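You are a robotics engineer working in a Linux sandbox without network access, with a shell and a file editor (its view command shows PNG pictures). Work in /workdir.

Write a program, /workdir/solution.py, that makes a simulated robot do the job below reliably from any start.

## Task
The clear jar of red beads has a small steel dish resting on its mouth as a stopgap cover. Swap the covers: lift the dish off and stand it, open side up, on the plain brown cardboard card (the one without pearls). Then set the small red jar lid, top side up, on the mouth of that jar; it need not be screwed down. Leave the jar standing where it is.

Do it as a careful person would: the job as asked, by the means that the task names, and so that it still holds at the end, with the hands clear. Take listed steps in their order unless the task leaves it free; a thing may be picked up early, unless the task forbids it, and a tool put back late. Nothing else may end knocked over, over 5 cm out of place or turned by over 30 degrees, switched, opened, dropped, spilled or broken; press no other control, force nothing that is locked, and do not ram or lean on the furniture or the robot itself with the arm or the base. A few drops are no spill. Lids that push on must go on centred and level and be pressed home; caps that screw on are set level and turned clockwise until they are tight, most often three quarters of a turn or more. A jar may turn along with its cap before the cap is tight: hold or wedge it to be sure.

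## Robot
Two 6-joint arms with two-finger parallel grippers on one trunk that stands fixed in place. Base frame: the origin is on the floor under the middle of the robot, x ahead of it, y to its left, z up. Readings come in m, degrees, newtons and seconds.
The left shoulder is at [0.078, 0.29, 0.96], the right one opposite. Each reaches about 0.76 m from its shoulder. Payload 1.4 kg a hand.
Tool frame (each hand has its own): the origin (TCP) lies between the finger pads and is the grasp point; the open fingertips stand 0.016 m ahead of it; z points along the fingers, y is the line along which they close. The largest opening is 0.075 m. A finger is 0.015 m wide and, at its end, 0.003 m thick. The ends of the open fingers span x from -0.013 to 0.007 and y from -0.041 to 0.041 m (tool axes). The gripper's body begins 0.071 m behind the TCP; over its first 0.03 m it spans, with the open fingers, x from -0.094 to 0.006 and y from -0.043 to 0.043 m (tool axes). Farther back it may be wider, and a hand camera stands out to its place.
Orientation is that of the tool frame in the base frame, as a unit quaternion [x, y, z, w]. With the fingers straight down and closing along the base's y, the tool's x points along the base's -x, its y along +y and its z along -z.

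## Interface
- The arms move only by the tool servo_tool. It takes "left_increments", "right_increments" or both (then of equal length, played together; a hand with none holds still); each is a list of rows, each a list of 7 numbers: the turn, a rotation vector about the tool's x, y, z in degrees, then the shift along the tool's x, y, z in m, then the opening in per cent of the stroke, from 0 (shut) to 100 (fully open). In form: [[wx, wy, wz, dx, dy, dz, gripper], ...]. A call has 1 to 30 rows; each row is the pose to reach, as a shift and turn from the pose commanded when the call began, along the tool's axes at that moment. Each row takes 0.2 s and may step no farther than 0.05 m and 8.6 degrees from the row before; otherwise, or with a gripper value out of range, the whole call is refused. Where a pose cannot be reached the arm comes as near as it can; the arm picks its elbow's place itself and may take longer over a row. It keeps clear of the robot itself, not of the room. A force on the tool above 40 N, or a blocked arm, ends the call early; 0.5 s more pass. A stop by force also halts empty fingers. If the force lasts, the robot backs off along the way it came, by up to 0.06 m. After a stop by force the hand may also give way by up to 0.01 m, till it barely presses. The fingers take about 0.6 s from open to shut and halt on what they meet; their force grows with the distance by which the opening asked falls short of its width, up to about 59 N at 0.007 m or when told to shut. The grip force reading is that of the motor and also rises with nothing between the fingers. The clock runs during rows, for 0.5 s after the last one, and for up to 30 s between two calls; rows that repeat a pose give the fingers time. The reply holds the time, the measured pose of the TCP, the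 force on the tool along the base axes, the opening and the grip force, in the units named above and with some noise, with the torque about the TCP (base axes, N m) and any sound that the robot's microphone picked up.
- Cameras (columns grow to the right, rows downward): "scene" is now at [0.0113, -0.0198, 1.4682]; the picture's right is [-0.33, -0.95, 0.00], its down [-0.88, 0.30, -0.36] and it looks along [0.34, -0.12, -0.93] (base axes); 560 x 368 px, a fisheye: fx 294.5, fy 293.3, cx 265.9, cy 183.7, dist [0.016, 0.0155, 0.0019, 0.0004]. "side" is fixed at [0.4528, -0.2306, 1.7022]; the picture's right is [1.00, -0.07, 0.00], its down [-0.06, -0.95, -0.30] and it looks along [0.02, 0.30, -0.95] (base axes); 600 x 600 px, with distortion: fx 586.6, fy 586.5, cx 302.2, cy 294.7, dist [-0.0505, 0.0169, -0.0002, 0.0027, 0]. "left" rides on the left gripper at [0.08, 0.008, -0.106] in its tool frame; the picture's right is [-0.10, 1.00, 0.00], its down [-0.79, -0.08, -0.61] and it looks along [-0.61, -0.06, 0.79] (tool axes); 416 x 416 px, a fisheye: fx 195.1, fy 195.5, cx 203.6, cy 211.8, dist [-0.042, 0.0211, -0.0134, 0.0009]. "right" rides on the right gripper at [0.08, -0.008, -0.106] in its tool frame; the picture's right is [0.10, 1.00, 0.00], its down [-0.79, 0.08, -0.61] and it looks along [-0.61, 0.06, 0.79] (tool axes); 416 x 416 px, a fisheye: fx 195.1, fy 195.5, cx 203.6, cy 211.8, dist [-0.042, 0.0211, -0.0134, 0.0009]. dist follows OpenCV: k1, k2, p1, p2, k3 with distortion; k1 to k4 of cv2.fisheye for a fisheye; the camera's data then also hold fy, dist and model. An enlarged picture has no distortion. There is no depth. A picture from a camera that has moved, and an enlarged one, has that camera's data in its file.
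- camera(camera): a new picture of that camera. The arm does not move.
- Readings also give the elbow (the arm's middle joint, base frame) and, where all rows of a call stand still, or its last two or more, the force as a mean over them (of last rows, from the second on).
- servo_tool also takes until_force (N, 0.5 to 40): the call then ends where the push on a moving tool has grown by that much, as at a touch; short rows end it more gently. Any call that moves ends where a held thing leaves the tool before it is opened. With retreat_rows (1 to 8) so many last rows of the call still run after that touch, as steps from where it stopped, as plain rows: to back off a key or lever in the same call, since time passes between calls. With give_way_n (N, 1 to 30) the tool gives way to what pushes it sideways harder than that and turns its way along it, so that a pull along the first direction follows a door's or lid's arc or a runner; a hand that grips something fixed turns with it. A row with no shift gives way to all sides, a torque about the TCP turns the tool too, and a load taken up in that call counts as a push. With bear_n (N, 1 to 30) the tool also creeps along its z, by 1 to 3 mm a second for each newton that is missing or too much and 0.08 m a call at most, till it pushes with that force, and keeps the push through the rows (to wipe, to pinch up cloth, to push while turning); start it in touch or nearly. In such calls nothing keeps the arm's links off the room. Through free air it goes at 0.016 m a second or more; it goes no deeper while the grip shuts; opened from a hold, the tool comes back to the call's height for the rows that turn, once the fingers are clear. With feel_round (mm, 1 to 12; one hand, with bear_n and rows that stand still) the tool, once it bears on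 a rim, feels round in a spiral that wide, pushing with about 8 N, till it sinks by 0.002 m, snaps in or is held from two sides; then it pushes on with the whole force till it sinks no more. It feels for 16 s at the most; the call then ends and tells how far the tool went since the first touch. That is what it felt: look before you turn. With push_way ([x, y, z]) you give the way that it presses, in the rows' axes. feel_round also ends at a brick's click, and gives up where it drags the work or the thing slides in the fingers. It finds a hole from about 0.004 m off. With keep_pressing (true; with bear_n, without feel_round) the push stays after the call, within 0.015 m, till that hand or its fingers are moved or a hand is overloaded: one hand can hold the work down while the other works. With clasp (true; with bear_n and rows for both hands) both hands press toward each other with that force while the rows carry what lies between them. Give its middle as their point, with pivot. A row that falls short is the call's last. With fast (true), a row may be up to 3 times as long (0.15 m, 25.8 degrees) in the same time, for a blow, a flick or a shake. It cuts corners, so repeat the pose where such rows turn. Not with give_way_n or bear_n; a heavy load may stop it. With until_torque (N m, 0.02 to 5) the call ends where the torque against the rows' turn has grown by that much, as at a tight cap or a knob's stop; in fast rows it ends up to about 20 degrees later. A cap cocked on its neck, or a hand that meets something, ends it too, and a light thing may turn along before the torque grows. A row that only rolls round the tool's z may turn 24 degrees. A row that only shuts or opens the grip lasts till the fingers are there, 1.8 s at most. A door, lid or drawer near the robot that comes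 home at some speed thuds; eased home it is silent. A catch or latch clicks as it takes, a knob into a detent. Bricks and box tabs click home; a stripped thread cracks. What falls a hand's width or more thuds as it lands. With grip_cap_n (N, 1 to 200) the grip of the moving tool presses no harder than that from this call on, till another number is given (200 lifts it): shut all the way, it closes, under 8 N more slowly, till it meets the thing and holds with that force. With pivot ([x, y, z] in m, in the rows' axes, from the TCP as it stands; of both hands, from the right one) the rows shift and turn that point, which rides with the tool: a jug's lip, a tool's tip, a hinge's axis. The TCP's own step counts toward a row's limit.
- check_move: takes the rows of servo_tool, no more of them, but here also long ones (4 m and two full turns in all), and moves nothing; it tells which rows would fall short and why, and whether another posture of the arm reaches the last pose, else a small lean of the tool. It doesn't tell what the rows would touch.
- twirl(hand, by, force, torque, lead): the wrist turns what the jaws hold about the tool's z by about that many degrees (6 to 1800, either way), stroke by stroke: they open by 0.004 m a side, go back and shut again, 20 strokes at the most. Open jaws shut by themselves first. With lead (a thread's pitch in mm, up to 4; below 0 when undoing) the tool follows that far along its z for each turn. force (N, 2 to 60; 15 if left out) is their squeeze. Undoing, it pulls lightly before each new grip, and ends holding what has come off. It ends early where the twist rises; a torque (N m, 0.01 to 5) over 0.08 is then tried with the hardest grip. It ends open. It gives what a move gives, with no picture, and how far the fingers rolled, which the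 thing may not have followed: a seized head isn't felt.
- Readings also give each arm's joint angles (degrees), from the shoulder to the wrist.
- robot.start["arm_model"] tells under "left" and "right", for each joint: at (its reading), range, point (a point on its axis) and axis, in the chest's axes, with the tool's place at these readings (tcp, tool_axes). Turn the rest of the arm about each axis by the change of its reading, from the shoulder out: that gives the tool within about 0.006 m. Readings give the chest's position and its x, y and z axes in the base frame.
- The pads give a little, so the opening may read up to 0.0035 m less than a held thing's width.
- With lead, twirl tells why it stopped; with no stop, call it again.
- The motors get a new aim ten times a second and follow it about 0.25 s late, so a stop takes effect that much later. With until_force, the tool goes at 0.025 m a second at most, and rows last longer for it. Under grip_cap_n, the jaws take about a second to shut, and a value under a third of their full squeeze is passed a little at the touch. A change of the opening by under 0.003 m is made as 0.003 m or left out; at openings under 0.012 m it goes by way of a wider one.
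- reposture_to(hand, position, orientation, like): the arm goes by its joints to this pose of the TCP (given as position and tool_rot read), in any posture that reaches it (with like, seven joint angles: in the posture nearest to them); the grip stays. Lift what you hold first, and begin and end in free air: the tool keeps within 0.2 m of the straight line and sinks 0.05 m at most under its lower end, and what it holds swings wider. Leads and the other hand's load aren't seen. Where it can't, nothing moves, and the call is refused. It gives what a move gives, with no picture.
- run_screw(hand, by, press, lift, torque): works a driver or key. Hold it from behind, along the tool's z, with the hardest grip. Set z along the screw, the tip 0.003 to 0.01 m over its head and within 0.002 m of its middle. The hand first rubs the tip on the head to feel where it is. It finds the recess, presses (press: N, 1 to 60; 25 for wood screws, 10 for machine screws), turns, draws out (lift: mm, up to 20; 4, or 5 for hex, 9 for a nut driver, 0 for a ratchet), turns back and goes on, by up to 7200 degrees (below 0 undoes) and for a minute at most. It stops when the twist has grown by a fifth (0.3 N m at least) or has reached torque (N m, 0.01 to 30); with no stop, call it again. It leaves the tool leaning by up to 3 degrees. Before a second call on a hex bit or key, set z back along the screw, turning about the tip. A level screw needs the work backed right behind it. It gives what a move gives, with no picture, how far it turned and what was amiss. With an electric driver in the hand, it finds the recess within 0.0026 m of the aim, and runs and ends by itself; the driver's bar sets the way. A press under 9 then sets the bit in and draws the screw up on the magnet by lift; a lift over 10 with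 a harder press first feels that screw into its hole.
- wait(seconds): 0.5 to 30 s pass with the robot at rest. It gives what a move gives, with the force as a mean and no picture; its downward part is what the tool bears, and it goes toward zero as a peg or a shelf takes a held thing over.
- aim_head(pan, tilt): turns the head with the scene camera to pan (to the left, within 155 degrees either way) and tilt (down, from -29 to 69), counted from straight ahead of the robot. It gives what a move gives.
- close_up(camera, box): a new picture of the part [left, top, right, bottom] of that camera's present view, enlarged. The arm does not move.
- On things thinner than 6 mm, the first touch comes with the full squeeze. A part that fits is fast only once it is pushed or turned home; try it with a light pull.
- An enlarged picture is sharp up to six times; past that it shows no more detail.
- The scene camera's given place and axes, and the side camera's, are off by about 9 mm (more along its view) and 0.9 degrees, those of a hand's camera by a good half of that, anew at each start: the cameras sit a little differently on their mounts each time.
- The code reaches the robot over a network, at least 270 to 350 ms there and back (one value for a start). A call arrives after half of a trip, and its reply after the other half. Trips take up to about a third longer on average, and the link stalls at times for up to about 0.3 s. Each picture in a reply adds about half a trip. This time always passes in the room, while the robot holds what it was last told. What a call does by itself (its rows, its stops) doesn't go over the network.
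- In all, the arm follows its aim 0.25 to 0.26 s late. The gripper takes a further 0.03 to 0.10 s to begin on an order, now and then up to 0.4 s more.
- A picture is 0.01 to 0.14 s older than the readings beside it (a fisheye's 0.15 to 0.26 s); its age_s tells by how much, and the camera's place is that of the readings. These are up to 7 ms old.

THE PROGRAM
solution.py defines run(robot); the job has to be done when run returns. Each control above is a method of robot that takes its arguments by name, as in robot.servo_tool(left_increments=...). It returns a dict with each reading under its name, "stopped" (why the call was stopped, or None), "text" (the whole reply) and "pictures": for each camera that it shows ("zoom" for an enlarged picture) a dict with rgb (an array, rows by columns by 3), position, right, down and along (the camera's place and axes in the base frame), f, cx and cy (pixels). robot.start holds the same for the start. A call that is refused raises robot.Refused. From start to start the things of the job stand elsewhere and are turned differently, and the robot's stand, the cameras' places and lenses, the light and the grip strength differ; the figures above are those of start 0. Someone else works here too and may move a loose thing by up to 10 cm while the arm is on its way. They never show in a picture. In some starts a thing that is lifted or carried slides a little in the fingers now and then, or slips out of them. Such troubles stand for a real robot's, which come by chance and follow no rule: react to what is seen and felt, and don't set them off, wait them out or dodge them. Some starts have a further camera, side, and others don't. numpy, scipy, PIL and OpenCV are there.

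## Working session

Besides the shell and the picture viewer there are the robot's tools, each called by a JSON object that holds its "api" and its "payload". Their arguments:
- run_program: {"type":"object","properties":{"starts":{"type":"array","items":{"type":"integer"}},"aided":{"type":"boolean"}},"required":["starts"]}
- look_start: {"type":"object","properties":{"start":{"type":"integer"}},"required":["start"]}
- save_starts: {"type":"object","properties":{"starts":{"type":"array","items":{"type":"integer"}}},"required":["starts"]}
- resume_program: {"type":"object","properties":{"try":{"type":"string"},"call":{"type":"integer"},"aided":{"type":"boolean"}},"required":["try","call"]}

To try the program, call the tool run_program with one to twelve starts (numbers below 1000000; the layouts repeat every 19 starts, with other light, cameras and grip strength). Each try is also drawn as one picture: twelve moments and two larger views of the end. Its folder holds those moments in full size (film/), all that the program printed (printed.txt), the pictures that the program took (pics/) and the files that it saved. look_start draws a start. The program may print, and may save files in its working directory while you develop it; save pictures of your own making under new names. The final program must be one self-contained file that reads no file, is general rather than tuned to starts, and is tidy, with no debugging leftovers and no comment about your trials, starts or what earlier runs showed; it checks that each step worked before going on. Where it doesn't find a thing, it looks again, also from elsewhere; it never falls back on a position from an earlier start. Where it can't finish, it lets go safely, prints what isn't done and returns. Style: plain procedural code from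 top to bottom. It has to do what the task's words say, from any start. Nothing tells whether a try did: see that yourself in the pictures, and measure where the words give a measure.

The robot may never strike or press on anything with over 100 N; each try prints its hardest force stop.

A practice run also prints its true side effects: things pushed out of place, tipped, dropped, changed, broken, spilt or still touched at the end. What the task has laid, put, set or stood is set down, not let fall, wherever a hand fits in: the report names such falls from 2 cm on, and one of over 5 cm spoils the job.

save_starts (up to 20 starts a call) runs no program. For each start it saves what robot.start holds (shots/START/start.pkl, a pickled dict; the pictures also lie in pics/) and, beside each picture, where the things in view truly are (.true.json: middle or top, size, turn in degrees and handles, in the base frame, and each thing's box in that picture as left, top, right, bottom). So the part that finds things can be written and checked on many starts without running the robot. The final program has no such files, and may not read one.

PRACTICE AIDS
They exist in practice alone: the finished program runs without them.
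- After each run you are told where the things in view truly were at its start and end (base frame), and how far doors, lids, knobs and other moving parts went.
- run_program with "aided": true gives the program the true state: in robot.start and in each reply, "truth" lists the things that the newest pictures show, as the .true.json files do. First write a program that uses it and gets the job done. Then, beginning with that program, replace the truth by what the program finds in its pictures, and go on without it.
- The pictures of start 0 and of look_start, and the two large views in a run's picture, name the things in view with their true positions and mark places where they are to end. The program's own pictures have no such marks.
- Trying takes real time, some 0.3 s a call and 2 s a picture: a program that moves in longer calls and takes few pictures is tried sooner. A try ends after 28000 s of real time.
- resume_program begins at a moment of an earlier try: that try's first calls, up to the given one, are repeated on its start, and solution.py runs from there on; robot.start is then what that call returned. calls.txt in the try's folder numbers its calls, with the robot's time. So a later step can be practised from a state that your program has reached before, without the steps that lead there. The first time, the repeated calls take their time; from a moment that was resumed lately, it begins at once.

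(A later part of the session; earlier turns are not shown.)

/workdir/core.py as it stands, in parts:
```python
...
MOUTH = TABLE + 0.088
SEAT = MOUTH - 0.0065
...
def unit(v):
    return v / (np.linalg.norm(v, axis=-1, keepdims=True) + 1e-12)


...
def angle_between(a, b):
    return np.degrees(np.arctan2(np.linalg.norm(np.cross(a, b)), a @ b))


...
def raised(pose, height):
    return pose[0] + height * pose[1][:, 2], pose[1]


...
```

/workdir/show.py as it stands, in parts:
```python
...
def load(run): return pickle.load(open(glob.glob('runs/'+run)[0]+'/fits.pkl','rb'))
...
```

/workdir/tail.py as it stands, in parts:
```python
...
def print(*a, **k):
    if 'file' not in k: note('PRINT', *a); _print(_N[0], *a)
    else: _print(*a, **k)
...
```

```bash
cd /workdir && cat tail.py && cat fault.py && cat mk.py && cat ed.py && ls runs | tail -40
```

```text
# ---- development wrapper
import pickle, sys, traceback
np.set_printoptions(precision=1, suppress=True, linewidth=170)
_F = open('notes.txt', 'w'); _LOG = []; _T = {}; _N = [0]
def note(*a): print(_N[0], *a, file=_F, flush=True)
class _Robot:
    def __init__(s, r): s._r = r; s.start = r.start; s.Refused = r.Refused
    def __getattr__(s, n):
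        def call(**k):
            r = getattr(s._r, n)(**k); _N[0] += 1
            for t in r.get('truth', []): _T[t['name']] = t
            if r.get('stopped'): note('STOP', r['text'][:300])
            return r
        return call
_fit, _move, _lj, _run, _inspect, _pick, _cand = fit, move, jar_under_lid, run, inspect, pick, candidates
_NAME = {'lid': ('jar lid', -.0065), 'jar': ('red bead jar', .044), 'dish': ('steel dish', -.0175), 'card': ('plain winding card', .001)}
def fit(view, kind, guess, reach, **k):
    pose, share = _fit(view, kind, guess, reach, **k)
    who = sys._getframe(1).f_code.co_name + '<' + sys._getframe(2).f_code.co_name
    t = _T.get(_NAME.get(kind, (0,))[0])
    note('fit', len(_LOG), who, kind, 'share %.2f' % share, 'at', pose[0] * 1000, 'moved', (pose[0] - guess[0]) * 1000, 'tilt', np.degrees(pose[1][:2, 2]),
         *(('err', (pose[0] - t['centre'] - _NAME[kind][1] * UP) * 1000, t.get('tilt')) if t else ()))
    _LOG.append(dict(call=_N[0], who=who, view=dict(view), kind=kind, guess=guess, reach=reach, k=k, pose=pose, share=share, truth=t))
    return pose, share
def candidates(view, kind, places, turns, blur, count, spacing):
    out = _cand(view, kind, places, turns, blur, count, spacing)
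    if sys._getframe(1).f_code.co_name == 'hunt':
        note('hunt', len(_LOG), kind, [p[0] * 1000 for p in out])
        _LOG.append(dict(call=_N[0], who='wide', view=dict(view), kind=kind, pose=out[0] if out else None, share=0))
    return out
def move(arm, pose, **k):
    before = arm.pose[0]
    try: _move(arm, pose, **k)
    finally: note('  move', sys._getframe(1).f_code.co_name, arm.name[0], 'at', arm.pose[0] * 1000, 'by', (arm.pose[0] - before) * 1000, 'lead', (arm.aim[0] - arm.pose[0]) * 1000, 'gap %.1f' % (arm.gap * 1000))
def inspect(*a):
    r = _inspect(*a); note('INSPECT', a[1], '%.1f %.1f %.1f' % (r[0] * 1000, r[1] * 1000, r[2])); return r
def jar_under_lid(arm, jar):
    jar = _lj(arm, jar)
    if jar is None: note('LOST'); return None
    off = relative(jar, load_pose(arm))
    note('OFFSET', off[0] * 1000, 'lid tilt', np.degrees(relative(jar, load_pose(arm))[1][:2, 2]), 'jar', np.degrees(jar[1][:2, 2]), 'grip', arm.grip[0] * 1000)
    return jar
def pick(arm, kind, place, grip, yaw):
    note('PICK', kind, arm.name, place * 1000, 'yaw %.0f tilt %.0f' % (yaw, angle_between(grip[1][2], -UP)), 'grip', grip[0] * 1000, 'ease %.0f' % ease(arm, tool_pose(grip, (place, turn('z', yaw)))))
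    r = _pick(arm, kind, place, grip, yaw)
    note('PICKED', arm.grip[0] * 1000); return r
_print = print
def print(*a, **k):
    if 'file' not in k: note('PRINT', *a); _print(_N[0], *a)
    else: _print(*a, **k)
def run(robot):
    try: _run(_Robot(robot))
    except Exception: print(traceback.format_exc())
    finally: pickle.dump(_LOG, open('fits.pkl', 'wb'))

# ---- fault injection (practice only)
_FAULT = [None]
_locate, _move2, _run2, _hook = locate, move, run, hook_lid_on
def locate(arms, known, kind, heights):
    pose = _locate(arms, known, kind, heights)
    f = _FAULT[0]
    if f and f[0] == 'shift' and f[1] == kind:
        _FAULT[0] = None; note('FAULT', f)
        known[kind] = pose = pose[0] + np.array([f[2], f[3], 0]), pose[1]
    return pose
_survey2, _sight2 = survey, sight
def survey(robot, kind, places):
    f = _FAULT[0]
    return None if f and f[0] == 'blind' else _survey2(robot, kind, places)
def sight(arm, kind, guess, reach):
    f = _FAULT[0]
    if f and f[0] == 'lose' and kind == f[1] and reach < 0.02:
        _moves[0] += 1
        if _moves[0] == f[2]: _FAULT[0] = None; note('FAULT', f); return None
    return _sight2(arm, kind, guess, reach)
_moves = [0]
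def move(arm, pose, **k):
    f = _FAULT[0]
    if f and f[0] == 'drop' and arm.load == f[1]:
        _moves[0] += 1
        if _moves[0] == f[2]:
            _FAULT[0] = None; note('FAULT', f)
            load, arm.load = arm.load, None
            _move2(arm, (arm.aim[0] + f[3] * (pose[0] - arm.aim[0]), arm.aim[1]), pace=0.02)
            _move2(arm, arm.aim, opening=30 if load == 'dish' else 75, hold=1)
            _move2(arm, arm.aim, opening=0, hold=3)
            arm.load = load
    _move2(arm, pose, **k)
def hook_lid_on(arm, jar):
    f = _FAULT[0]
    if f and f[0] == 'aside':
        _FAULT[0] = None; raise Setback('injected')
    if f and f[0] == 'again':
        _FAULT[0] = None; _hook(arm, jar); return None
    if f and f[0] == 'cock':
        _FAULT[0] = None; note('FAULT', f)
        for _ in range(12):
            jar = jar_under_lid(arm, jar); off = relative(jar, load_pose(arm))[0]
            if off[2] < 0.004: break
            steer(arm, jar[1] @ (np.array([f[1], f[2], max(off[2] - 0.01, 0.001)]) - off))
        return jar
    return _hook(arm, jar)
def run(robot):
    for t in robot.start['truth']:
        if t['name'] in ('steel dish', 'red bead jar'):
            _FAULT[0] = min(_FAULTS, key=lambda e: np.linalg.norm(np.array(e[0]) - t['centre'][:2]))[1]
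    print('fault', _FAULT[0])
    _run2(robot)
import sys,pickle
L=pickle.load(open('lay.pkl','rb'))
F=eval(sys.argv[1])
open('solution.py','w').write(open('core.py').read()+open('tail.py').read()+open('fault.py').read()+'_FAULTS = %r\n'%[(L[k%19]['steel dish']['centre'][:2],f) for k,f in F.items()])
def edit(pairs,f='core.py'):
    s=open(f).read()
    for a,b in pairs:
        assert s.count(a)==1,(s.count(a),a)
        s=s.replace(a,b)
    open(f,'w').write(s)
def func(name,new,f='core.py'):
    s=open(f).read();a=s.index('\ndef '+name+'(')+1;b=s.find('\n\n\n',a)
    if b<0: b=len(s)
    open(f,'w').write(s[:a]+new.strip('\n')+s[b:] if new else s[:a]+s[b+3:])
014_start58
014_start69
015_start1
015_start11
015_start13
015_start14
015_start15
015_start17
015_start4
015_start5
015_start9
016_start12
016_start13
016_start14
016_start16
016_start17
016_start4
016_start5
016_start9
017_start16
018_start16
019_start16
020_start16
021_start114
021_start115
021_start116
021_start121
021_start122
021_start124
021_start126
021_start127
021_start129
021_start130
021_start131
021_start132
022_start126
023_start126
024_start126
025_start126
026_start126
```

```bash
cd /workdir && for s in 116 131 122; do echo == $s; cat runs/021_start$s/printed.txt; grep -n -i "inspect\|hook" runs/021_start$s/notes.txt | head -60; done
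```

```text
== 116
104 the lid does not sit level and down on the neck
134 the lid is not to be seen on the jar
155 the left arm stopped: stopped in row 5 (left hand): the held thing left the tool; the commanded pose is now the measured one
157 the lid slipped out of the fingers
190 the lid is not to be seen on the jar
219 the lid is not to be seen on the jar
221 Not done: the dish is on the card, but the lid is not on the jar.
46:48 fit 20 inspect<inspect dish share 0.94 at [333.4 163.  758.2] moved [ 4.1  3.9 -0.4] tilt [-2.8 -3.4]
47:48 fit 21 inspect<inspect card share 1.00 at [332.3 161.3 759. ] moved [-1.1 -1.7  0.8] tilt [-3.2 -3.7]
48:48 INSPECT dish 2.0 -0.9 0.5
122:104 fit 56 inspect<inspect lid share 0.93 at [359.7  17.9 845.4] moved [-2.   0.4  1.1] tilt [ 1.3 -2.5]
123:104 fit 57 inspect<inspect jar share 0.96 at [361.4  19.6 849.1] moved [ 1.8  1.7 -2.8] tilt [ 1.5 -1.2]
124:104 INSPECT lid 2.5 -3.8 1.4
157:134 fit 70 inspect<inspect lid share 0.41 at [354.   23.7 870.5] moved [ -1.2  -0.  -19.6] tilt [-1.2  5.5]
158:134 fit 71 inspect<inspect jar share 0.84 at [359.   22.  857.6] moved [  5.   -1.7 -19.4] tilt [-3.9  1.8]
230:190 fit 96 inspect<inspect lid share 0.55 at [339.4  43.7 860.1] moved [ -3.5  -3.7 -24.4] tilt [-3.2  1.7]
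231:190 fit 97 inspect<inspect jar share 0.67 at [341.8  45.2 858.5] moved [ 2.4  1.5 -8.1] tilt [-0.4 -0.8]
263:219 fit 110 inspect<inspect lid share 0.32 at [331.1  67.8 881.2] moved [-17.    9.3 -10.1] tilt [-2.2  2.3]
264:219 fit 111 inspect<inspect jar share 0.50 at [343.9  60.9 871. ] moved [ 12.8  -7.  -16.7] tilt [-1.3  4.2]
== 131
107 the lid does not sit level and down on the neck
142 the lid is not to be seen on the jar
172 the lid is not to be seen on the jar
219 the lid is not to be seen on the jar
249 the lid is not to be seen on the jar
251 Not done: the dish is on the card, but the lid is not on the jar.
46:48 fit 20 inspect<inspect dish share 0.85 at [402.6 245.2 755.2] moved [-0.1 -0.2 -0.4] tilt [ 1.9 -0.4]
47:48 fit 21 inspect<inspect card share 0.98 at [402.4 245.2 755.8] moved [-0.2 -0.   0.6] tilt [ 1.6 -1.1]
48:48 INSPECT dish 0.2 -0.6 0.7
127:107 fit 58 inspect<inspect lid share 0.98 at [449.9  78.8 847.6] moved [-1.4  3.1  1.4] tilt [ 1.1 -3.1]
128:107 fit 59 inspect<inspect jar share 0.98 at [452.3  81.2 851.7] moved [ 2.4  2.4 -2.5] tilt [ 1.7 -2. ]
129:107 INSPECT lid 3.5 -4.0 1.2
167:142 fit 76 inspect<inspect lid share 0.40 at [440.3  85.3 872.1] moved [ -9.8   8.1 -15.6] tilt [-2.5  3.2]
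168:142 fit 77 inspect<inspect jar share 0.93 at [450.2  79.7 845.8] moved [  9.9  -5.6 -32.8] tilt [-1.8  0.7]
201:172 fit 90 inspect<inspect lid share 0.29 at [440.1  80.2 872.1] moved [ -8.8   6.2 -15.2] tilt [-3.9  1.6]
202:172 fit 91 inspect<inspect jar share 0.86 at [450.8  76.  848.3] moved [ 10.7  -4.1 -30.4] tilt [-2.4  0.7]
262:219 fit 122 inspect<inspect lid share 0.56 at [479.3  88.5 856.7] moved [ -0.4  -1.7 -31.6] tilt [1.9 4. ]
263:219 fit 123 inspect<inspect jar share 0.56 at [483.2  96.2 854. ] moved [ 3.9  7.6 -9.3] tilt [-1.5 -0.2]
296:249 fit 136 inspect<inspect lid share 0.30 at [478.1  94.3 866.7] moved [ -6.5   3.8 -18.6] tilt [-1.1  1.7]
297:249 fit 137 inspect<inspect jar share 0.87 at [486.   91.8 847.1] moved [  7.9  -2.6 -26.1] tilt [-1.6 -0.2]
== 122
107 the lid does not sit level and down on the neck
145 Done: the dish stands on the card and the lid sits on the jar.
47:49 fit 20 inspect<inspect dish share 0.83 at [482.4 187.2 762.2] moved [ 6.8 -1.3 -0. ] tilt [-1.5 -1.3]
48:49 fit 21 inspect<inspect card share 1.00 at [477.2 189.5 762.9] moved [-5.2  2.3  0.7] tilt [-2.7 -0.6]
49:49 INSPECT dish 5.7 -1.0 1.5
127:107 fit 58 inspect<inspect lid share 0.87 at [531.9 -90.8 835. ] moved [-5.  -2.4  1.5] tilt [2.9 0.4]
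128:107 fit 59 inspect<inspect jar share 1.00 at [535.2 -89.1 839. ] moved [ 3.2  1.7 -2.6] tilt [3.1 0.8]
129:107 INSPECT lid 3.4 -4.1 0.5
168:143 fit 75 inspect<inspect lid share 0.93 at [521.2 -83.7 849.4] moved [  3.    1.6 -30.9] tilt [-1.3  0.4]
169:143 fit 76 inspect<inspect jar share 0.94 at [521.4 -84.  856. ] moved [ 0.1 -0.3  0.1] tilt [-2.   1.2]
170:143 INSPECT lid 0.6 -6.5 1.2
```

```bash
cd /workdir && sed -n 88,160p runs/021_start116/notes.txt | cut -c1-170 | grep -v " fit "; echo; sed -n 92,170p runs/021_start131/notes.txt | cut -c1-170 | grep -v " fit "
```

```text
86 OFFSET [-0.1  0.4 32.9] lid tilt [-6.9 -0.1] jar [ 1.6 -2.2] grip [ 5.  -0.  17.4]
87   move steer r at [357.7  10.7 889.5] by [ -1.   -1.2 -10.9] lead [-0.9 -0.3 -4.8] gap 44.7
88 OFFSET [-1.2  0.  22.2] lid tilt [-6.4 -0. ] jar [ 1.5 -2.2] grip [ 5.  -0.  17.5]
89   move steer r at [357.6  10.9 881.3] by [-0.3  0.  -8.2] lead [-1.3 -0.9 -5.4] gap 44.7
90 OFFSET [-1.2 -0.  13.7] lid tilt [-6.2 -0.2] jar [ 1.5 -2. ] grip [ 5.  -0.  17.5]
91   move steer r at [357.1  11.  875.5] by [-0.7 -0.2 -5.7] lead [-1.5 -1.3 -5.1] gap 44.7
92 OFFSET [-1.4 -0.1  7.9] lid tilt [-6.1 -0.3] jar [ 1.6 -2. ] grip [ 4.9  0.1 17.5]
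93   move steer r at [356.9  11.3 873.5] by [-0.6  0.1 -2.1] lead [-1.7 -1.8 -6.2] gap 44.7
94 OFFSET [-1.5 -0.1  5.9] lid tilt [-6.1 -0.5] jar [ 1.6 -1.9] grip [ 5.   0.1 17.4]
95   move steer r at [356.   10.2 869.8] by [-1.4 -1.1 -3.8] lead [-1.2 -1.  -5.5] gap 44.7
96 OFFSET [-2.7 -0.1  2.1] lid tilt [-5.9 -0.4] jar [ 1.5 -2.1] grip [ 5.1  0.1 17.2]
97   move steer r at [356.1  11.1 866.9] by [-0.5  0.9 -2.8] lead [-0.8 -1.5 -5.6] gap 44.7
98 OFFSET [-2.2 -0.1 -0.9] lid tilt [-5.7 -0.5] jar [ 1.2 -2.1] grip [ 5.1  0.  17.4]
99   move steer r at [356.7  11.3 863.4] by [ 0.2  0.5 -3.4] lead [-0.7 -0.6 -5.1] gap 44.7
100 OFFSET [-0.6  0.  -4.4] lid tilt [-5.8 -0.3] jar [ 1.4 -2.1] grip [ 5.1  0.  17.3]
101   move release r at [354.8   9.5 862.7] by [-2.5 -1.9 -0.5] lead [1.2 1.2 1.6] gap 67.6
102   move rise r at [352.8   7.9 915.1] by [-2.  -1.6 52.4] lead [2.  1.6 7.6] gap 67.6
103   move release r at [353.8   7.4 916. ] by [ 1.  -0.5  0.9] lead [1.  2.1 6.7] gap 74.6
104 INSPECT lid 2.5 -3.8 1.4
104 PRINT the lid does not sit level and down on the neck
105   move travel l at [ 221.5  419.1 1030.2] by [0.5 1.  1.1] lead [-1.5  0.9 -0.2] gap 75.0
106   move rise r at [353.3   7.  953.5] by [-0.8 -0.6 37.4] lead [0.8 0.6 6.5] gap 74.6
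107   move travel r at [ 219.3 -418.3 1030.1] by [-134.  -425.3   76.6] lead [ 0.7 -1.7 -0.1] gap 74.6
110 hunt 58 lid [array([356. ,  24. , 841.5]), array([400.,  24., 760.]), array([572. , 276. , 841.5]), array([644., 308., 760.]), array([804. , 416. , 841.5])]
111 PICK lid left [357.2  22.3 841.5] yaw -43 tilt 29 grip [ 5.3  0.  18.6] ease 88
112   move travel l at [352.9  30.6 959.9] by [ 131.4 -388.5  -70.3] lead [ 1.1 -5.3  0.1] gap 75.0
113   move travel l at [355.4  27.6 925.2] by [  2.5  -3.  -34.7] lead [-1.4 -2.3 -4.8] gap 75.0
115   move steer l at [358.1   3.9 906.9] by [  3.  -24.5 -17.8] lead [ 2.2 -3.9 -1.3] gap 75.0
117   move steer l at [363.9  -1.6 896.7] by [ 6.4 -6.2 -9.5] lead [-0.5 -0.3 -5.6] gap 75.0
119   move steer l at [361.5   1.2 878.7] by [ -2.2   2.  -17.1] lead [-1.6  0.5 -4.8] gap 75.0
121   move steer l at [359.3   1.9 872. ] by [-1.9  0.3 -6.2] lead [-1.4  1.1 -4.9] gap 75.0
123   move steer l at [358.8   2.3 867.6] by [-0.2 -0.2 -3.5] lead [-1.2  0.8 -4.5] gap 75.0
125   move pick l at [358.5   2.6 866. ] by [-0.  -0.2 -1.1] lead [-0.9  0.5 -2.9] gap 44.2
126   move rise l at [355.4   5.9 903.9] by [-3.1  3.3 37.9] lead [ 3.1 -3.3 12.1] gap 44.2
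126 PICKED [ 5.  -0.3 17.4]
127   move travel l at [349.8  28.6 908.2] by [-5.6 22.7  4.3] lead [ 3.1 -1.9  6.9] gap 44.2
130 OFFSET [ 0.4  0.1 -7.3] lid tilt [ 0.7 -0.1] jar [-3.4  3.7] grip [ 3.9  0.  17.9]
131   move release l at [350.7  28.  915.3] by [ 1.1 -1.2  7.7] lead [ 2.2 -1.3  5.8] gap 67.3
132   move rise l at [348.8  29.3 969.1] by [-1.9  1.3 53.8] lead [ 1.9 -1.3  6.2] gap 67.3
133   move release l at [349.   29.3 971.2] by [0.2 0.  2.1] lead [ 1.7 -1.3  4.1] gap 75.0
134 PRINT the lid is not to be seen on the jar
135   move travel l at [ 219.8  419.6 1028.4] by [-129.3  389.7   57.9] lead [0.2 0.4 1.6] gap 75.0

88   move steer r at [445.1  70.3 891.4] by [-1.1  0.4 -1.4] lead [-0.1 -1.9 -4.6] gap 44.5
89 OFFSET [ 0.3  1.4 19.5] lid tilt [-7.2 -0.1] jar [ 1.  -2.7] grip [ 9.2  0.5 18. ]
90   move steer r at [444.8  68.6 883.9] by [-0.9 -0.9 -6.7] lead [-0.5 -2.  -4.8] gap 44.5
91 OFFSET [-2.6  0.6 12.4] lid tilt [-6.2 -0.1] jar [ 1.1 -2.6] grip [ 9.7  0.3 17.1]
92   move steer r at [444.7  68.2 879.2] by [-0.4  0.3 -3.9] lead [ 0.1 -1.2 -5.1] gap 44.5
93 OFFSET [-3.1  0.3  7.3] lid tilt [-5.7  0. ] jar [ 1.  -2.7] grip [ 9.7  0.3 17.1]
94   move steer r at [444.3  68.9 876.6] by [-0.5  1.4 -1.6] lead [ 1.2 -1.2 -5.4] gap 44.5
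95 OFFSET [-3.4  0.   4.9] lid tilt [-5.5  0.1] jar [ 1.1 -2.7] grip [ 9.8  0.2 17. ]
96   move steer r at [445.2  69.4 874.5] by [ 0.7  1.5 -1.4] lead [ 0.9 -0.6 -6.3] gap 44.5
97 OFFSET [-1.8  0.   2.8] lid tilt [-5.7 -0. ] jar [ 1.1 -2.7] grip [ 9.6  0.3 17.4]
98   move steer r at [445.9  70.  871.7] by [ 0.4  1.6 -2.2] lead [ 0.  -1.1 -6.5] gap 44.5
99 OFFSET [-0.9  0.1  0.1] lid tilt [-5.6 -0. ] jar [ 1.  -2.8] grip [ 9.7  0.3 17.1]
100   move steer r at [446.   70.2 868.2] by [-0.1  1.1 -2.8] lead [ 0.2 -1.  -6. ] gap 44.5
101 OFFSET [-0.7  0.  -3.7] lid tilt [-5.5  0.1] jar [ 1.  -2.9] grip [ 9.5  0.3 17.6]
102   move steer r at [446.9  70.9 867.3] by [0.9 1.7 0.1] lead [-0.7 -1.4 -8.1] gap 44.5
103 OFFSET [-1.2  0.1 -4.8] lid tilt [-5.6  0.1] jar [ 1.  -2.9] grip [ 9.7  0.4 17. ]
104   move release r at [445.5  69.4 865.1] by [-1.3 -0.5 -1.2] lead [0.7 0.1 0.1] gap 67.4
105   move rise r at [444.   68.6 915.2] by [-1.5 -0.8 50.1] lead [1.5 0.8 9.9] gap 67.4
106   move release r at [444.   68.4 916. ] by [ 0.  -0.2  0.8] lead [1.5 1.  9.1] gap 75.0
107 INSPECT lid 3.5 -4.0 1.2
107 PRINT the lid does not sit level and down on the neck
108   move travel l at [ 221.3  419.8 1027.8] by [0.6 1.  2.1] lead [-1.3  0.2  2.2] gap 74.9
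109   move rise r at [443.7  67.7 951. ] by [-0.4  0.3 35.8] lead [ 0.4 -0.3  9. ] gap 75.0
110   move travel r at [ 219.8 -418.5 1029.3] by [-223.9 -486.2   78.3] lead [ 0.2 -1.5  0.7] gap 75.0
113 hunt 60 lid [array([452. ,  72. , 841.5]), array([508.,  84., 760.]), array([644. , 268. , 841.5]), array([724., 304., 760.]), array([460.,  76., 760.])]
118 PICK lid left [452.   73.5 841.5] yaw -30 tilt 29 grip [ 5.3  0.  18.6] ease 75
119   move travel l at [445.8  80.1 961.5] by [ 224.5 -339.7  -66.3] lead [ 2.4 -4.5 -1.5] gap 74.9
120   move travel l at [449.3  77.1 925.7] by [  3.5  -3.  -35.8] lead [-1.1 -1.5 -5.3] gap 74.9
122   move steer l at [451.   77.7 897.3] by [  1.7   0.7 -27.9] lead [ 0.3 -0.7 -2.6] gap 74.9
124   move steer l at [453.2  77.2 884.7] by [  2.7  -0.3 -12.4] lead [-0.1  1.1 -6.2] gap 74.9
126   move steer l at [453.1  79.1 867.8] by [ -0.    1.8 -16.8] lead [-0.7  1.5 -5.7] gap 74.9
128   move steer l at [453.2  79.  859.7] by [ 0.3 -0.2 -7.9] lead [-1.   1.4 -5.6] gap 74.9
130   move steer l at [453.2  79.  855.1] by [-0.  -0.1 -4.6] lead [-1.5  1.5 -4.9] gap 74.9
132   move pick l at [453.   78.8 854.1] by [-0.4 -0.4 -1. ] lead [-1.3  1.7 -3.9] gap 44.6
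133   move rise l at [447.4  80.7 891.2] by [-5.6  1.9 37.1] lead [ 5.6 -1.9 12.9] gap 44.6
133 PICKED [ 4.8  0.4 17.4]
134   move rise l at [443.5  83.3 903. ] by [-3.9  2.6 11.8] lead [ 3.9 -2.6 12. ] gap 44.6
135   move travel l at [443.7  81.2 906. ] by [ 0.2 -2.1  3. ] lead [ 2.7 -5.   9. ] gap 44.6
138 OFFSET [-0.2  0.  -7. ] lid tilt [ 0.8 -0. ] jar [-4.3  2.3] grip [ 4.6  0.1 16.9]
139   move release l at [443.2  80.3 907.8] by [-0.3 -0.7  2.1] lead [ 3.2 -4.1 13.2] gap 67.6
140   move rise l at [442.7  81.5 958.2] by [-0.5  1.2 50.4] lead [ 0.5 -1.2  9.6] gap 67.6
141   move release l at [442.3  81.9 958.2] by [-0.4  0.4  0. ] lead [ 0.9 -1.6  9.6] gap 74.7
142 PRINT the lid is not to be seen on the jar
143   move travel l at [ 218.8  419.4 1026.8] by [-223.4  337.6   68.9] lead [1.2 0.6 3.2] gap 74.7
```

```bash
cd /workdir && grep -h "INSPECT lid" runs/0*/notes.txt | cut -d' ' -f4- | tr '\n' ';'; echo; sed -n 95,330p runs/021_start127/notes.txt | cut -c1-150 | grep -v " fit " | head -150
```

```text
0.2 -7.1 0.9;1.7 -5.5 0.4;0.2 -7.0 0.9;2.4 -4.8 0.8;0.1 -7.3 1.1;2.5 -3.8 1.4;0.3 -7.3 0.4;3.4 -4.1 0.5;0.6 -6.5 1.2;0.9 -6.3 0.4;0.9 -8.8 0.5;0.2 -7.0 1.2;0.2 -6.8 0.5;0.4 -7.6 1.4;3.5 -4.0 1.2;1.1 -6.2 0.4;
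90 OFFSET [-2.6  0.8  6.1] lid tilt [-5.5  0.1] jar [-0.7 -1.2] grip [ 5.7 -0.3 17.8]
91   move steer r at [647.3  27.6 877.4] by [ 1.   0.9 -0. ] lead [ 2. -1.  5.] gap 44.4
92 OFFSET [-1.2  0.6  5.7] lid tilt [-5.8  0. ] jar [-0.7 -1.2] grip [ 5.8 -0.2 17.6]
93   move steer r at [646.1  27.1 872.7] by [-1.1  0.  -4. ] lead [ 2.7 -0.8  6.7] gap 44.4
94 OFFSET [-2.7  0.4  0.6] lid tilt [-5.5  0.4] jar [-0.6 -1.4] grip [ 5.8 -0.2 17.6]
95   move steer r at [646.5  27.1 872.8] by [0.3 0.7 0.9] lead [3.8 0.3 3.6] gap 44.4
96 OFFSET [-2.   0.3  1.2] lid tilt [-5.6  0.4] jar [-0.6 -1.4] grip [ 5.8 -0.2 17.6]
97   move steer r at [647.1  27.5 873.1] by [0.7 0.9 0.6] lead [3.2 0.2 0.3] gap 44.4
98 OFFSET [-1.1  0.2  2. ] lid tilt [-5.9  0.3] jar [-0.6 -1.2] grip [ 5.8 -0.3 17.7]
99   move steer r at [649.2  28.5 874.4] by [2.3 1.7 1.6] lead [ 0.5 -1.  -4. ] gap 44.4
100 OFFSET [1.5 0.2 3.3] lid tilt [-6.7  0.2] jar [-0.6 -1.3] grip [ 5.7 -0.3 17.9]
101   move steer r at [649.2  28.5 873.9] by [ 0.2  0.6 -0.1] lead [-2.  -2.3 -4.5] gap 44.4
102 OFFSET [1.3 0.1 2.7] lid tilt [-7.2  0.3] jar [-0.6 -1.3] grip [ 5.7 -0.2 17.7]
103   move rise r at [648.9  28.7 910.8] by [-0.1  0.6 37.4] lead [ 0.1 -0.6  2.5] gap 44.4
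104   move travel r at [645.9  28.2 918. ] by [-3.  -0.5  7.2] lead [-0.3  2.1 -4.7] gap 44.4
107 OFFSET [-4.1 -1.1 47.9] lid tilt [-6.2  1.7] jar [ 0.9 -1.6] grip [ 6.  -0.4 17.3]
108   move steer r at [647.   30.  908.7] by [ 1.3  2.3 -8.9] lead [ 0.4  1.4 -5.3] gap 44.4
109 OFFSET [-1.3  1.7 36.9] lid tilt [-4.8 -0.4] jar [-0.3 -1.1] grip [ 6.7 -0.1 16.1]
110   move steer r at [643.8  28.3 877.6] by [ -2.8  -1.7 -30.2] lead [ 3.7  1.2 15.6] gap 44.4
111 OFFSET [-5.   1.6  5.2] lid tilt [-3.9 -0.5] jar [-0.7 -1.2] grip [ 5.8 -0.3 17.7]
112   move steer r at [648.7  29.7 889. ] by [ 4.8  1.9 11.9] lead [ 1.7 -0.3  3.2] gap 44.4
113 OFFSET [ 0.6  1.6 17.3] lid tilt [-5.4 -0.7] jar [-0.6 -0.9] grip [ 6.1 -0.4 17.2]
114   move steer r at [645.6  27.7 872.7] by [ -2.8  -1.6 -15.7] lead [ 3.  -0.4 12.4] gap 44.4
115 OFFSET [-3.2  0.4  0.5] lid tilt [-5.  -0.1] jar [-0.8 -1.2] grip [ 5.8 -0.2 17.5]
116   move steer r at [647.6  28.5 876.8] by [1.7 1.4 4.5] lead [ 2.9 -0.   5.4] gap 44.4
117 OFFSET [-0.7  0.3  5.3] lid tilt [-5.7 -0.1] jar [-0.7 -1.1] grip [ 5.8 -0.3 17.7]
118   move steer r at [648.3  29.  877.8] by [0.7 1.  1.4] lead [ 1.3 -0.9  1.4] gap 44.4
119 OFFSET [1.4 0.3 6.1] lid tilt [-6.2  0. ] jar [-0.5 -1.2] grip [ 5.7 -0.3 17.9]
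120   move steer r at [646.6  28.2 870.8] by [-1.8 -0.7 -6.5] lead [ 0.6 -1.2  7.3] gap 44.4
121 OFFSET [-3.2  0.1 -1. ] lid tilt [-5.9 -0.1] jar [-0.7 -1.2] grip [ 6.4 -0.1 16.6]
122   move steer r at [646.7  28.2 871. ] by [0.3 0.4 0.6] lead [2.2 0.2 4.1] gap 44.4
123 OFFSET [-1.7 -0.2 -0.4] lid tilt [-6.3  0.3] jar [-0.7 -1.3] grip [ 5.7 -0.2 17.7]
124   move steer r at [648.7  29.4 875.1] by [2.3 1.5 4.6] lead [ 0.8  0.  -2.9] gap 44.4
125 OFFSET [ 1.6 -0.1  4. ] lid tilt [-7.   0.2] jar [-0.5 -1.3] grip [ 5.7 -0.2 17.6]
126   move steer r at [648.6  30.6 873.9] by [ 0.1  1.6 -0.7] lead [-1.7 -2.5 -2.8] gap 44.4
127 OFFSET [ 1.7 -0.1  2.7] lid tilt [-6.9  0.1] jar [-0.7 -1.2] grip [ 5.8 -0.3 17.6]
128   move steer r at [648.1  30.8 873.9] by [-0.4  0.9  0.4] lead [-3.9 -3.7 -5.8] gap 44.4
129 OFFSET [2.6 0.  2.7] lid tilt [-7.7 -0. ] jar [-0.6 -1.1] grip [ 5.8 -0.3 17.6]
130   move rise r at [647.   29.6 912.5] by [-1.1 -0.4 38.9] lead [1.1 0.4 0.7] gap 44.4
131   move travel r at [645.7  29.1 917.6] by [-1.3 -0.5  5.1] lead [ 0.2  1.9 -4.4] gap 44.4
134 OFFSET [-0.5 -1.1 46.3] lid tilt [-5.8  0.5] jar [-0.4 -1. ] grip [ 5.3 -0.2 18.3]
135   move steer r at [642.9  28.4 894.7] by [ -2.5  -0.5 -22.4] lead [1.6 2.3 8.5] gap 44.4
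136 OFFSET [-5.3 -0.2 23. ] lid tilt [-4.2  0.3] jar [-0.7 -1.1] grip [ 5.8 -0.3 17.7]
137   move steer r at [645.   29.1 880.8] by [  2.3   1.2 -13.5] lead [ 2.4  2.7 12.9] gap 44.4
138 OFFSET [-2.9  1.   9.1] lid tilt [-5.2  0.3] jar [-0.6 -1.2] grip [ 5.8 -0.3 17.7]
139   move steer r at [647.   29.3 882.1] by [1.7 0.5 1.6] lead [1.9 1.5 8. ] gap 44.4
140 OFFSET [-0.3  1.1 10.4] lid tilt [-5.9  0.2] jar [-0.5 -1.1] grip [ 5.7 -0.3 17.9]
141   move steer r at [647.   28.2 877.2] by [ 0.3 -0.9 -4.4] lead [1.4 0.9 8.7] gap 44.4
142 OFFSET [-1.1  0.9  5.4] lid tilt [-5.8  0.2] jar [-0.6 -1.2] grip [ 5.7 -0.2 17.6]
143   move steer r at [646.3  27.7 871.9] by [-0.7 -0.3 -5. ] lead [ 2.   0.3 11. ] gap 44.4
144 OFFSET [-3.7  0.7  0.1] lid tilt [-5.4  0.1] jar [-0.8 -1.3] grip [ 5.8 -0.3 17.6]
145   move steer r at [646.6  27.7 872.5] by [0.7 0.5 1.1] lead [3.9 0.9 7.4] gap 44.4
146 OFFSET [-2.6  0.5  1.3] lid tilt [-5.6  0. ] jar [-0.8 -1.2] grip [ 5.7 -0.3 17.7]
147   move steer r at [648.6  28.2 876.2] by [2.1 0.9 3.8] lead [2.5 0.5 0.7] gap 44.4
148 OFFSET [0.2 0.1 5. ] lid tilt [-6.2  0.1] jar [-0.7 -1.1] grip [ 5.7 -0.3 17.8]
149   move steer r at [649.4  28.8 874.6] by [ 1.   1.1 -0.9] lead [ 0.2 -0.9 -0.7] gap 44.4
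150 OFFSET [0.4 0.1 3.6] lid tilt [-6.5  0.1] jar [-0.8 -1.2] grip [ 5.8 -0.3 17.8]
151   move steer r at [649.9  29.1 874.3] by [0.7 0.6 0.3] lead [-2.  -1.9 -3.5] gap 44.4
152 OFFSET [0.8 0.1 3.1] lid tilt [-7.7 -0. ] jar [-0.4 -0.8] grip [ 5.7 -0.3 17.8]
153   move steer r at [648.9  28.9 873.8] by [-0.8  0.4 -0. ] lead [-2.9 -2.8 -4. ] gap 44.4
154 OFFSET [0.6 0.1 3.1] lid tilt [-7.4 -0. ] jar [-0.8 -1.1] grip [ 5.7 -0.3 17.7]
155   move steer r at [648.7  28.7 874.1] by [-0.   0.1  0.9] lead [-4.6 -3.4 -5.3] gap 44.4
156 OFFSET [1.2 0.1 3.1] lid tilt [-8.  -0.1] jar [-0.8 -1. ] grip [ 5.8 -0.3 17.5]
157   move steer r at [647.4  28.1 874.3] by [-1.1 -0.3  0.8] lead [-5.5 -3.9 -6.6] gap 44.4
158 OFFSET [0.8 0.1 3. ] lid tilt [-7.3 -0.1] jar [-1.6 -1.4] grip [ 5.7 -0.3 17.8]
159   move rise r at [648.5  28.1 918.4] by [ 1.3  0.8 44.8] lead [-1.3 -0.8 -5.1] gap 44.4
160   move travel r at [650.2  30.9 918.4] by [1.7 2.8 0. ] lead [-2.1  1.2 -5.1] gap 44.4
163 OFFSET [ 2.2 -1.4 47.8] lid tilt [-7.4  0.7] jar [ 1.  -0.6] grip [ 5.8 -0.4 17.6]
164   move steer r at [644.2  28.7 902.7] by [ -5.8  -1.6 -15.4] lead [0.2 1.8 0.9] gap 44.4
165 OFFSET [-3.6  0.  31.2] lid tilt [-3.6 -0.1] jar [-0.6 -1. ] grip [ 5.6 -0.3 18. ]
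166   move steer r at [643.7  28.3 880.8] by [ -0.5   0.  -21.5] lead [ 2.   2.2 12.4] gap 44.4
167 OFFSET [-4.7 -0.1  8.8] lid tilt [-4.7  0.4] jar [-0.5 -1.2] grip [ 5.7 -0.3 17.7]
168   move steer r at [645.2  28.9 883.9] by [1.8 1.2 3.5] lead [2.6 2.4 5.8] gap 44.4
169 OFFSET [-2.9 -0.  12.7] lid tilt [-5.3  0.2] jar [-0.5 -1.2] grip [ 5.8 -0.3 17.5]
170   move steer r at [648.5  29.9 884. ] by [3.2 1.4 0.6] lead [0.2 1.4 0.5] gap 44.4
171 OFFSET [ 1.2  0.6 12.6] lid tilt [-6.4 -0. ] jar [-0.5 -1.2] grip [ 5.7 -0.2 17.6]
172   move steer r at [645.8  27.9 871.4] by [ -2.6  -1.5 -12.1] lead [0.9 1.  8.1] gap 44.4
173 OFFSET [-3.2  0.3 -0.3] lid tilt [-5.7  0.2] jar [-0.8 -1.2] grip [ 5.7 -0.3 17.6]
174   move steer r at [648.3  29.1 877.5] by [2.7 1.8 6.5] lead [ 0.7  0.3 -0.9] gap 44.4
175 OFFSET [0.9 0.3 6.4] lid tilt [-6.6  0.3] jar [-0.6 -1.1] grip [ 5.7 -0.3 17.8]
176   move steer r at [646.6  27.7 870.9] by [-1.5 -0.9 -6. ] lead [0.6 0.2 4.6] gap 44.4
177 OFFSET [-2.9  0.1 -0.3] lid tilt [-5.8  0.2] jar [-0.8 -1.2] grip [ 5.7 -0.3 17.7]
178   move steer r at [646.6  27.7 870.5] by [ 0.2  0.6 -0. ] lead [1.8 0.7 2. ] gap 44.4
179 OFFSET [-2.5  0.2 -0.4] lid tilt [-5.9  0.1] jar [-0.8 -1.2] grip [ 5.7 -0.3 17.8]
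180   move steer r at [648.9  28.8 874.4] by [2.5 1.8 4.2] lead [ 1.   0.2 -4.8] gap 44.4
181 OFFSET [0.8 0.1 3.8] lid tilt [-6.6  0.2] jar [-0.7 -1.1] grip [ 5.7 -0.3 17.7]
182   move steer r at [650.5  29.7 874.2] by [1.7 1.3 0.3] lead [-2.5 -1.9 -5.7] gap 44.4
183 OFFSET [0.7 0.1 3.2] lid tilt [-7.2  0.2] jar [-0.3 -0.9] grip [ 5.7 -0.3 17.7]
184   move steer r at [649.9  29.1 873.7] by [-0.5 -0.3  0.2] lead [-3.8 -2.4 -6.2] gap 44.4
185 OFFSET [1.2 0.2 3. ] lid tilt [-6.9  0.2] jar [-0.8 -1.2] grip [ 5.7 -0.3 17.8]
186   move rise r at [651.1  30.2 921.6] by [ 1.6  1.5 48.4] lead [-1.6 -1.5 -8.4] gap 44.4
187   move travel r at [646.9  29.8 918.8] by [-4.2 -0.4 -2.8] lead [-0.3  0.9 -5.6] gap 44.4
190 OFFSET [-2.1 -0.  48.8] lid tilt [-6.4  1.5] jar [ 0.7 -1.6] grip [ 6.  -0.5 17.3]
191   move steer r at [646.8  30.1 912.2] by [ 0.1  0.6 -6.1] lead [ 0.2  0.4 -8.9] gap 44.4
192 OFFSET [ 1.3  1.1 40.8] lid tilt [-5.7 -0.4] jar [-0.2 -1. ] grip [ 5.2 -0.2 18.5]
193   move steer r at [642.5  26.5 881.8] by [ -4.   -3.  -29.7] lead [ 2.1  1.5 11.3] gap 44.4
194 OFFSET [-7.  -0.   9.6] lid tilt [-3.6 -0.1] jar [-0.5 -1.2] grip [ 5.8 -0.3 17.5]
195   move steer r at [647.1  28.9 893.5] by [ 4.9  2.8 12.3] lead [ 1.2  1.1 -4.1] gap 44.4
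196 OFFSET [-0.9  0.1 22.5] lid tilt [-5.2 -0.4] jar [-0.5 -0.9] grip [ 5.7 -0.3 17.6]
197   move steer r at [644.4  27.1 872.5] by [ -2.5  -1.3 -20.4] lead [2.9 2.1 7.7] gap 44.4
198 OFFSET [-4.9 -0.8  0.7] lid tilt [-4.4  0. ] jar [-0.7 -1.2] grip [ 5.8 -0.3 17.5]
199   move steer r at [648.9  30.4 882.2] by [ 4.7  3.5 10.3] lead [ 1.2  1.2 -4.9] gap 44.4
200 OFFSET [ 1.7 -0.6 11.2] lid tilt [-6.  -0.2] jar [-0.4 -1. ] grip [ 6.1 -0.2 17. ]
201   move steer r at [647.1  29.6 873.8] by [-1.7 -0.4 -7.7] lead [ 0.3  0.9 -1. ] gap 44.4
202 OFFSET [-1.1 -0.8  2.7] lid tilt [-5.3  0. ] jar [-0.7 -1.2] grip [ 5.8 -0.3 17.6]
203   move steer r at [645.8  29.2 867.9] by [-1.3 -0.  -5.6] lead [0.8 1.4 1.9] gap 44.4
204 OFFSET [-2.5 -0.1 -3.7] lid tilt [-4.5  0. ] jar [-0.9 -1.5] grip [ 6.3 -0.1 16.7]
205   move steer r at [647.   30.1 869.1] by [1.3 1.3 1.7] lead [ 1.8  1.4 -2.3] gap 44.4
206 OFFSET [-0.4 -0.4 -1.8] lid tilt [-5.4 -0. ] jar [-0.5 -1.1] grip [ 6.2 -0.2 16.8]
207   move steer r at [648.   30.3 868.3] by [ 1.   0.5 -0.4] lead [ 1.6  1.8 -4.4] gap 44.4
208 OFFSET [-0.3 -0.2 -2.7] lid tilt [-5.3 -0.1] jar [-0.6 -1.1] grip [ 6.5 -0.1 16.3]
209   move steer r at [647.9  30.4 866. ] by [ 0.2  0.6 -1.7] lead [ 2.6  2.1 -5.1] gap 44.4
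210 OFFSET [-0.7 -0.2 -4.9] lid tilt [-4.4 -0.1] jar [-1.5 -1.6] grip [ 5.7 -0.3 17.5]
211   move release r at [649.4  31.1 870. ] by [1.4 1.3 4.2] lead [ 1.1  1.4 -3.1] gap 67.5
212   move rise r at [650.1  30.4 931.3] by [ 0.7 -0.7 61.3] lead [-0.7  0.7 -1.3] gap 67.5
213   move release r at [650.5  29.9 931.5] by [ 0.4 -0.5  0.2] lead [-1.1  1.2 -1.5] gap 75.0
214 INSPECT lid 0.2 -7.0 1.2
```

```bash
cd /workdir && sed -n 1,92p runs/021_start127/notes.txt | cut -c1-150 | grep -v " fit \| hunt " | head -70; cat > t10.py <<'E'
import pickle,glob,numpy as np
from core import *
np.set_printoptions(precision=1,suppress=True)
for f in sorted(glob.glob('runs/0*/fits.pkl')):
    if int(f[5:8])<15: continue
    try: L=pickle.load(open(f,'rb'))
    except Exception as e: continue
    I=[e for e in L if e['who'].startswith('inspect')]
    for a,b in zip(I[::2],I[1::2]):
        if a['kind']!='lid' or a['share']<.7 or b['share']<.6: continue
        miss=a['pose'][0]-raised(b['pose'],SEAT-MOUTH)[0]
        d=unit(a['pose'][0]-a['view']['position'])
        k=miss@d
        print(f[5:-9],a['call'],'shares %.2f %.2f'%(a['share'],b['share']),'depth %.1f'%(k*1e3),'perp %.1f'%(1e3*np.linalg.norm(miss-k*d)),'tilt %.1f'%angle_between(a['pose'][1][:,2],b['pose'][1][:,2]),'elev %.0f'%np.degrees(np.arcsin(-d[2])))
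E
python t10.py
```

```text
3   move travel l at [ 216.8  420.  1028.9] by [-74.5 257.   12. ] lead [3.2 0.  1.1] gap 75.0
4   move travel r at [ 219.9 -420.4 1028.6] by [ -86.4 -290.5   51.5] lead [0.1 0.4 1.4] gap 75.0
12 PICK dish left [633.7  23.6 848. ] yaw 4 tilt 47 grip [ 25.1 -34.9  33.1] ease 42
13   move travel l at [624.1  68.4 964.4] by [ 407.3 -351.6  -64.5] lead [ 0.7 -1.5 -4.4] gap 75.0
14   move travel l at [624.1  68.  944.5] by [  0.   -0.4 -19.9] lead [ 0.7 -1.1 -5. ] gap 75.0
16   move steer l at [651.1  66.  933.8] by [ 26.8  -1.7 -10.3] lead [ 1.7  1.5 -4.5] gap 38.1
18   move steer l at [651.9  71.  909.3] by [  0.6   5.1 -24.3] lead [0.9 0.6 0.3] gap 38.1
20   move steer l at [651.1  71.9 901.7] by [-0.5  1.2 -7.2] lead [0.9 0.2 1.2] gap 38.1
22   move steer l at [651.1  72.1 896.1] by [ 0.1  1.  -5. ] lead [ 0.9 -0.2 -0.1] gap 38.1
24   move steer l at [652.4  71.4 895.4] by [ 1.4 -0.1  0.2] lead [-0.4  0.2 -4.6] gap 38.1
26   move steer l at [650.4  72.  887.9] by [-1.6  0.7 -6.1] lead [ 0.5 -0.3 -1.2] gap 38.1
28   move pick l at [652.2  70.6 889.7] by [ 1.8 -1.3  2.4] lead [-1.3  1.1 -3. ] gap 4.2
29   move rise l at [650.1  70.6 932.4] by [-2.1  0.  42.7] lead [2.1 0.  7.3] gap 4.2
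29 PICKED [ 25.3 -33.4  31.8]
30   move travel l at [512.4 182.4 923.1] by [-137.7  111.8   -9.3] lead [ 0.8 -0.1  5.8] gap 3.9
33   move steer l at [528.5 185.5 911.6] by [ 16.    3.1 -11. ] lead [ 0.8 -0.2 -2.4] gap 3.9
36   move steer l at [529.4 184.7 853.4] by [  0.7  -1.1 -58.2] lead [-0.5 -1.  -3. ] gap 3.9
39   move steer l at [531.7 183.7 823.9] by [  2.3  -0.9 -29. ] lead [-0.5  0.3 -3.2] gap 3.9
42   move steer l at [530.4 187.8 811. ] by [ -1.5   3.9 -12.6] lead [-1.4  0.2 -3.3] gap 3.9
43   move steer l at [529.5 188.2 803.9] by [-0.9  0.4 -7.1] lead [-1.1 -0.5 -3.8] gap 3.9
44   move steer l at [529.7 187.9 799.4] by [ 0.2 -0.3 -4.5] lead [-1.2  0.1 -3.3] gap 3.9
45   move steer l at [530.5 187.6 798.4] by [ 0.8 -0.3 -1. ] lead [-2.   0.5 -6.3] gap 3.9
46   move steer l at [532.4 187.1 798.5] by [ 1.9 -0.5  0.1] lead [ -3.9   1.  -10.4] gap 3.9
47   move release l at [531.3 187.6 798.1] by [-1.1  0.5 -0.4] lead [-2.8  0.5 -4. ] gap 33.9
48   move rise l at [526.1 187.2 848.8] by [-5.2 -0.4 50.7] lead [5.2 0.4 9.3] gap 33.9
49   move release l at [526.  187.5 848.9] by [-0.1  0.3  0.1] lead [5.3 0.1 9.2] gap 74.7
50 INSPECT dish 2.4 -0.5 0.2
51   move rise l at [522.7 186.7 950.8] by [ -3.3  -0.7 102.2] lead [3.3 0.7 9.2] gap 74.7
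52   move travel l at [ 220.6  418.3 1026.7] by [-302.1  231.6   75.9] lead [-0.6  1.7  3.3] gap 74.7
53   move travel r at [ 220.6 -420.7 1029.6] by [ 0.7 -0.3  1. ] lead [-0.6  0.7  0.4] gap 75.0
62 PICK lid right [ 580.8 -155.2  760. ] yaw 16 tilt 47 grip [ 8.   0.  16.5] ease 77
63   move travel r at [ 570.7 -159.7  961.4] by [350.1 261.  -68.2] lead [ 3.7  2.8 -1.4] gap 75.0
64   move travel r at [ 576.  -157.7  894.7] by [  5.3   2.  -66.7] lead [-1.6  0.8 -7.6] gap 75.0
66   move steer r at [ 592.7 -149.7  866.7] by [ 17.2   8.2 -27.6] lead [ 2.8  2.3 -1.4] gap 75.0
68   move steer r at [ 601.1 -146.4  833.5] by [  8.8   3.9 -33.3] lead [-2.4  0.8 -7.9] gap 75.0
70   move steer r at [ 594.5 -148.   805.6] by [ -6.2  -1.4 -27.8] lead [-1.2 -0.6 -6.4] gap 75.0
72   move steer r at [ 594.  -147.9  794. ] by [ -0.6   0.7 -11.3] lead [-1.  -1.3 -6.2] gap 75.0
74   move steer r at [ 594.5 -148.8  787.7] by [ 0.5  0.9 -5.9] lead [-1.6 -1.2 -7.5] gap 75.0
76   move steer r at [ 594.3 -149.2  781.2] by [-0.  0. -6.] lead [-2.  -1.3 -6.4] gap 75.0
78   move pick r at [ 594.1 -149.3  780.8] by [ 0.   0.1 -0.1] lead [-1.8 -1.2 -6. ] gap 44.4
79   move rise r at [ 589.5 -150.7  819.9] by [-4.6 -1.4 39.1] lead [ 4.6  1.4 10.9] gap 44.4
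79 PICKED [ 7.8 -0.6 15.3]
80   move rise r at [ 587.6 -151.4  901.6] by [-1.9 -0.7 81.7] lead [ 1.9  0.7 11.7] gap 44.4
81   move travel r at [626.9  20.2 918.9] by [ 39.3 171.6  17.3] lead [ 0.8  0.4 -5.6] gap 44.4
84 OFFSET [-23.    0.4  47.3] lid tilt [-6.3  0.5] jar [-0.2 -1.1] grip [ 6.8 -0.2 16.1]
85   move steer r at [646.5  30.9 909.8] by [19.6 11.4 -8.3] lead [ 0.  -0.5 -6.2] gap 44.4
86 OFFSET [-1.   3.9 38.6] lid tilt [-5.7  0.3] jar [-0.3 -1.1] grip [ 6.6 -0.1 16.3]
87   move steer r at [645.2  27.1 891.9] by [ -1.   -3.4 -17.4] lead [ 2.4 -0.4  1.6] gap 44.4
88 OFFSET [-3.1  1.3 19.8] lid tilt [-5.  -0.1] jar [-0.4 -1.1] grip [ 6.  -0.3 17.4]
016_start12 171 shares 0.88 0.88 depth 0.6 perp 0.3 tilt 0.9 elev 44
016_start5 123 shares 0.96 0.96 depth -2.0 perp 0.1 tilt 0.4 elev 31
016_start9 131 shares 0.98 1.00 depth 0.1 perp 0.5 tilt 0.9 elev 37
021_start114 105 shares 0.98 0.98 depth -2.9 perp 0.4 tilt 0.8 elev 32
021_start115 105 shares 0.96 1.00 depth 0.6 perp 0.6 tilt 1.1 elev 37
021_start116 104 shares 0.93 0.96 depth -3.7 perp 0.5 tilt 1.4 elev 40
021_start121 110 shares 0.95 0.95 depth 0.8 perp 0.4 tilt 0.4 elev 46
021_start122 107 shares 0.87 1.00 depth -4.1 perp 0.4 tilt 0.5 elev 33
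021_start122 143 shares 0.93 0.94 depth -0.4 perp 0.4 tilt 1.2 elev 39
021_start124 98 shares 0.96 0.96 depth -0.9 perp 0.3 tilt 0.4 elev 32
021_start126 106 shares 0.85 0.65 depth 2.4 perp 0.8 tilt 0.5 elev 49
021_start127 214 shares 0.98 1.00 depth 0.1 perp 0.6 tilt 1.2 elev 30
021_start129 106 shares 0.93 0.98 depth 0.1 perp 0.4 tilt 0.5 elev 38
021_start130 173 shares 0.97 0.95 depth 0.9 perp 0.7 tilt 1.4 elev 27
021_start131 107 shares 0.98 0.98 depth -4.2 perp 0.5 tilt 1.2 elev 28
021_start132 107 shares 0.93 1.00 depth -1.1 perp 0.3 tilt 0.4 elev 30
```

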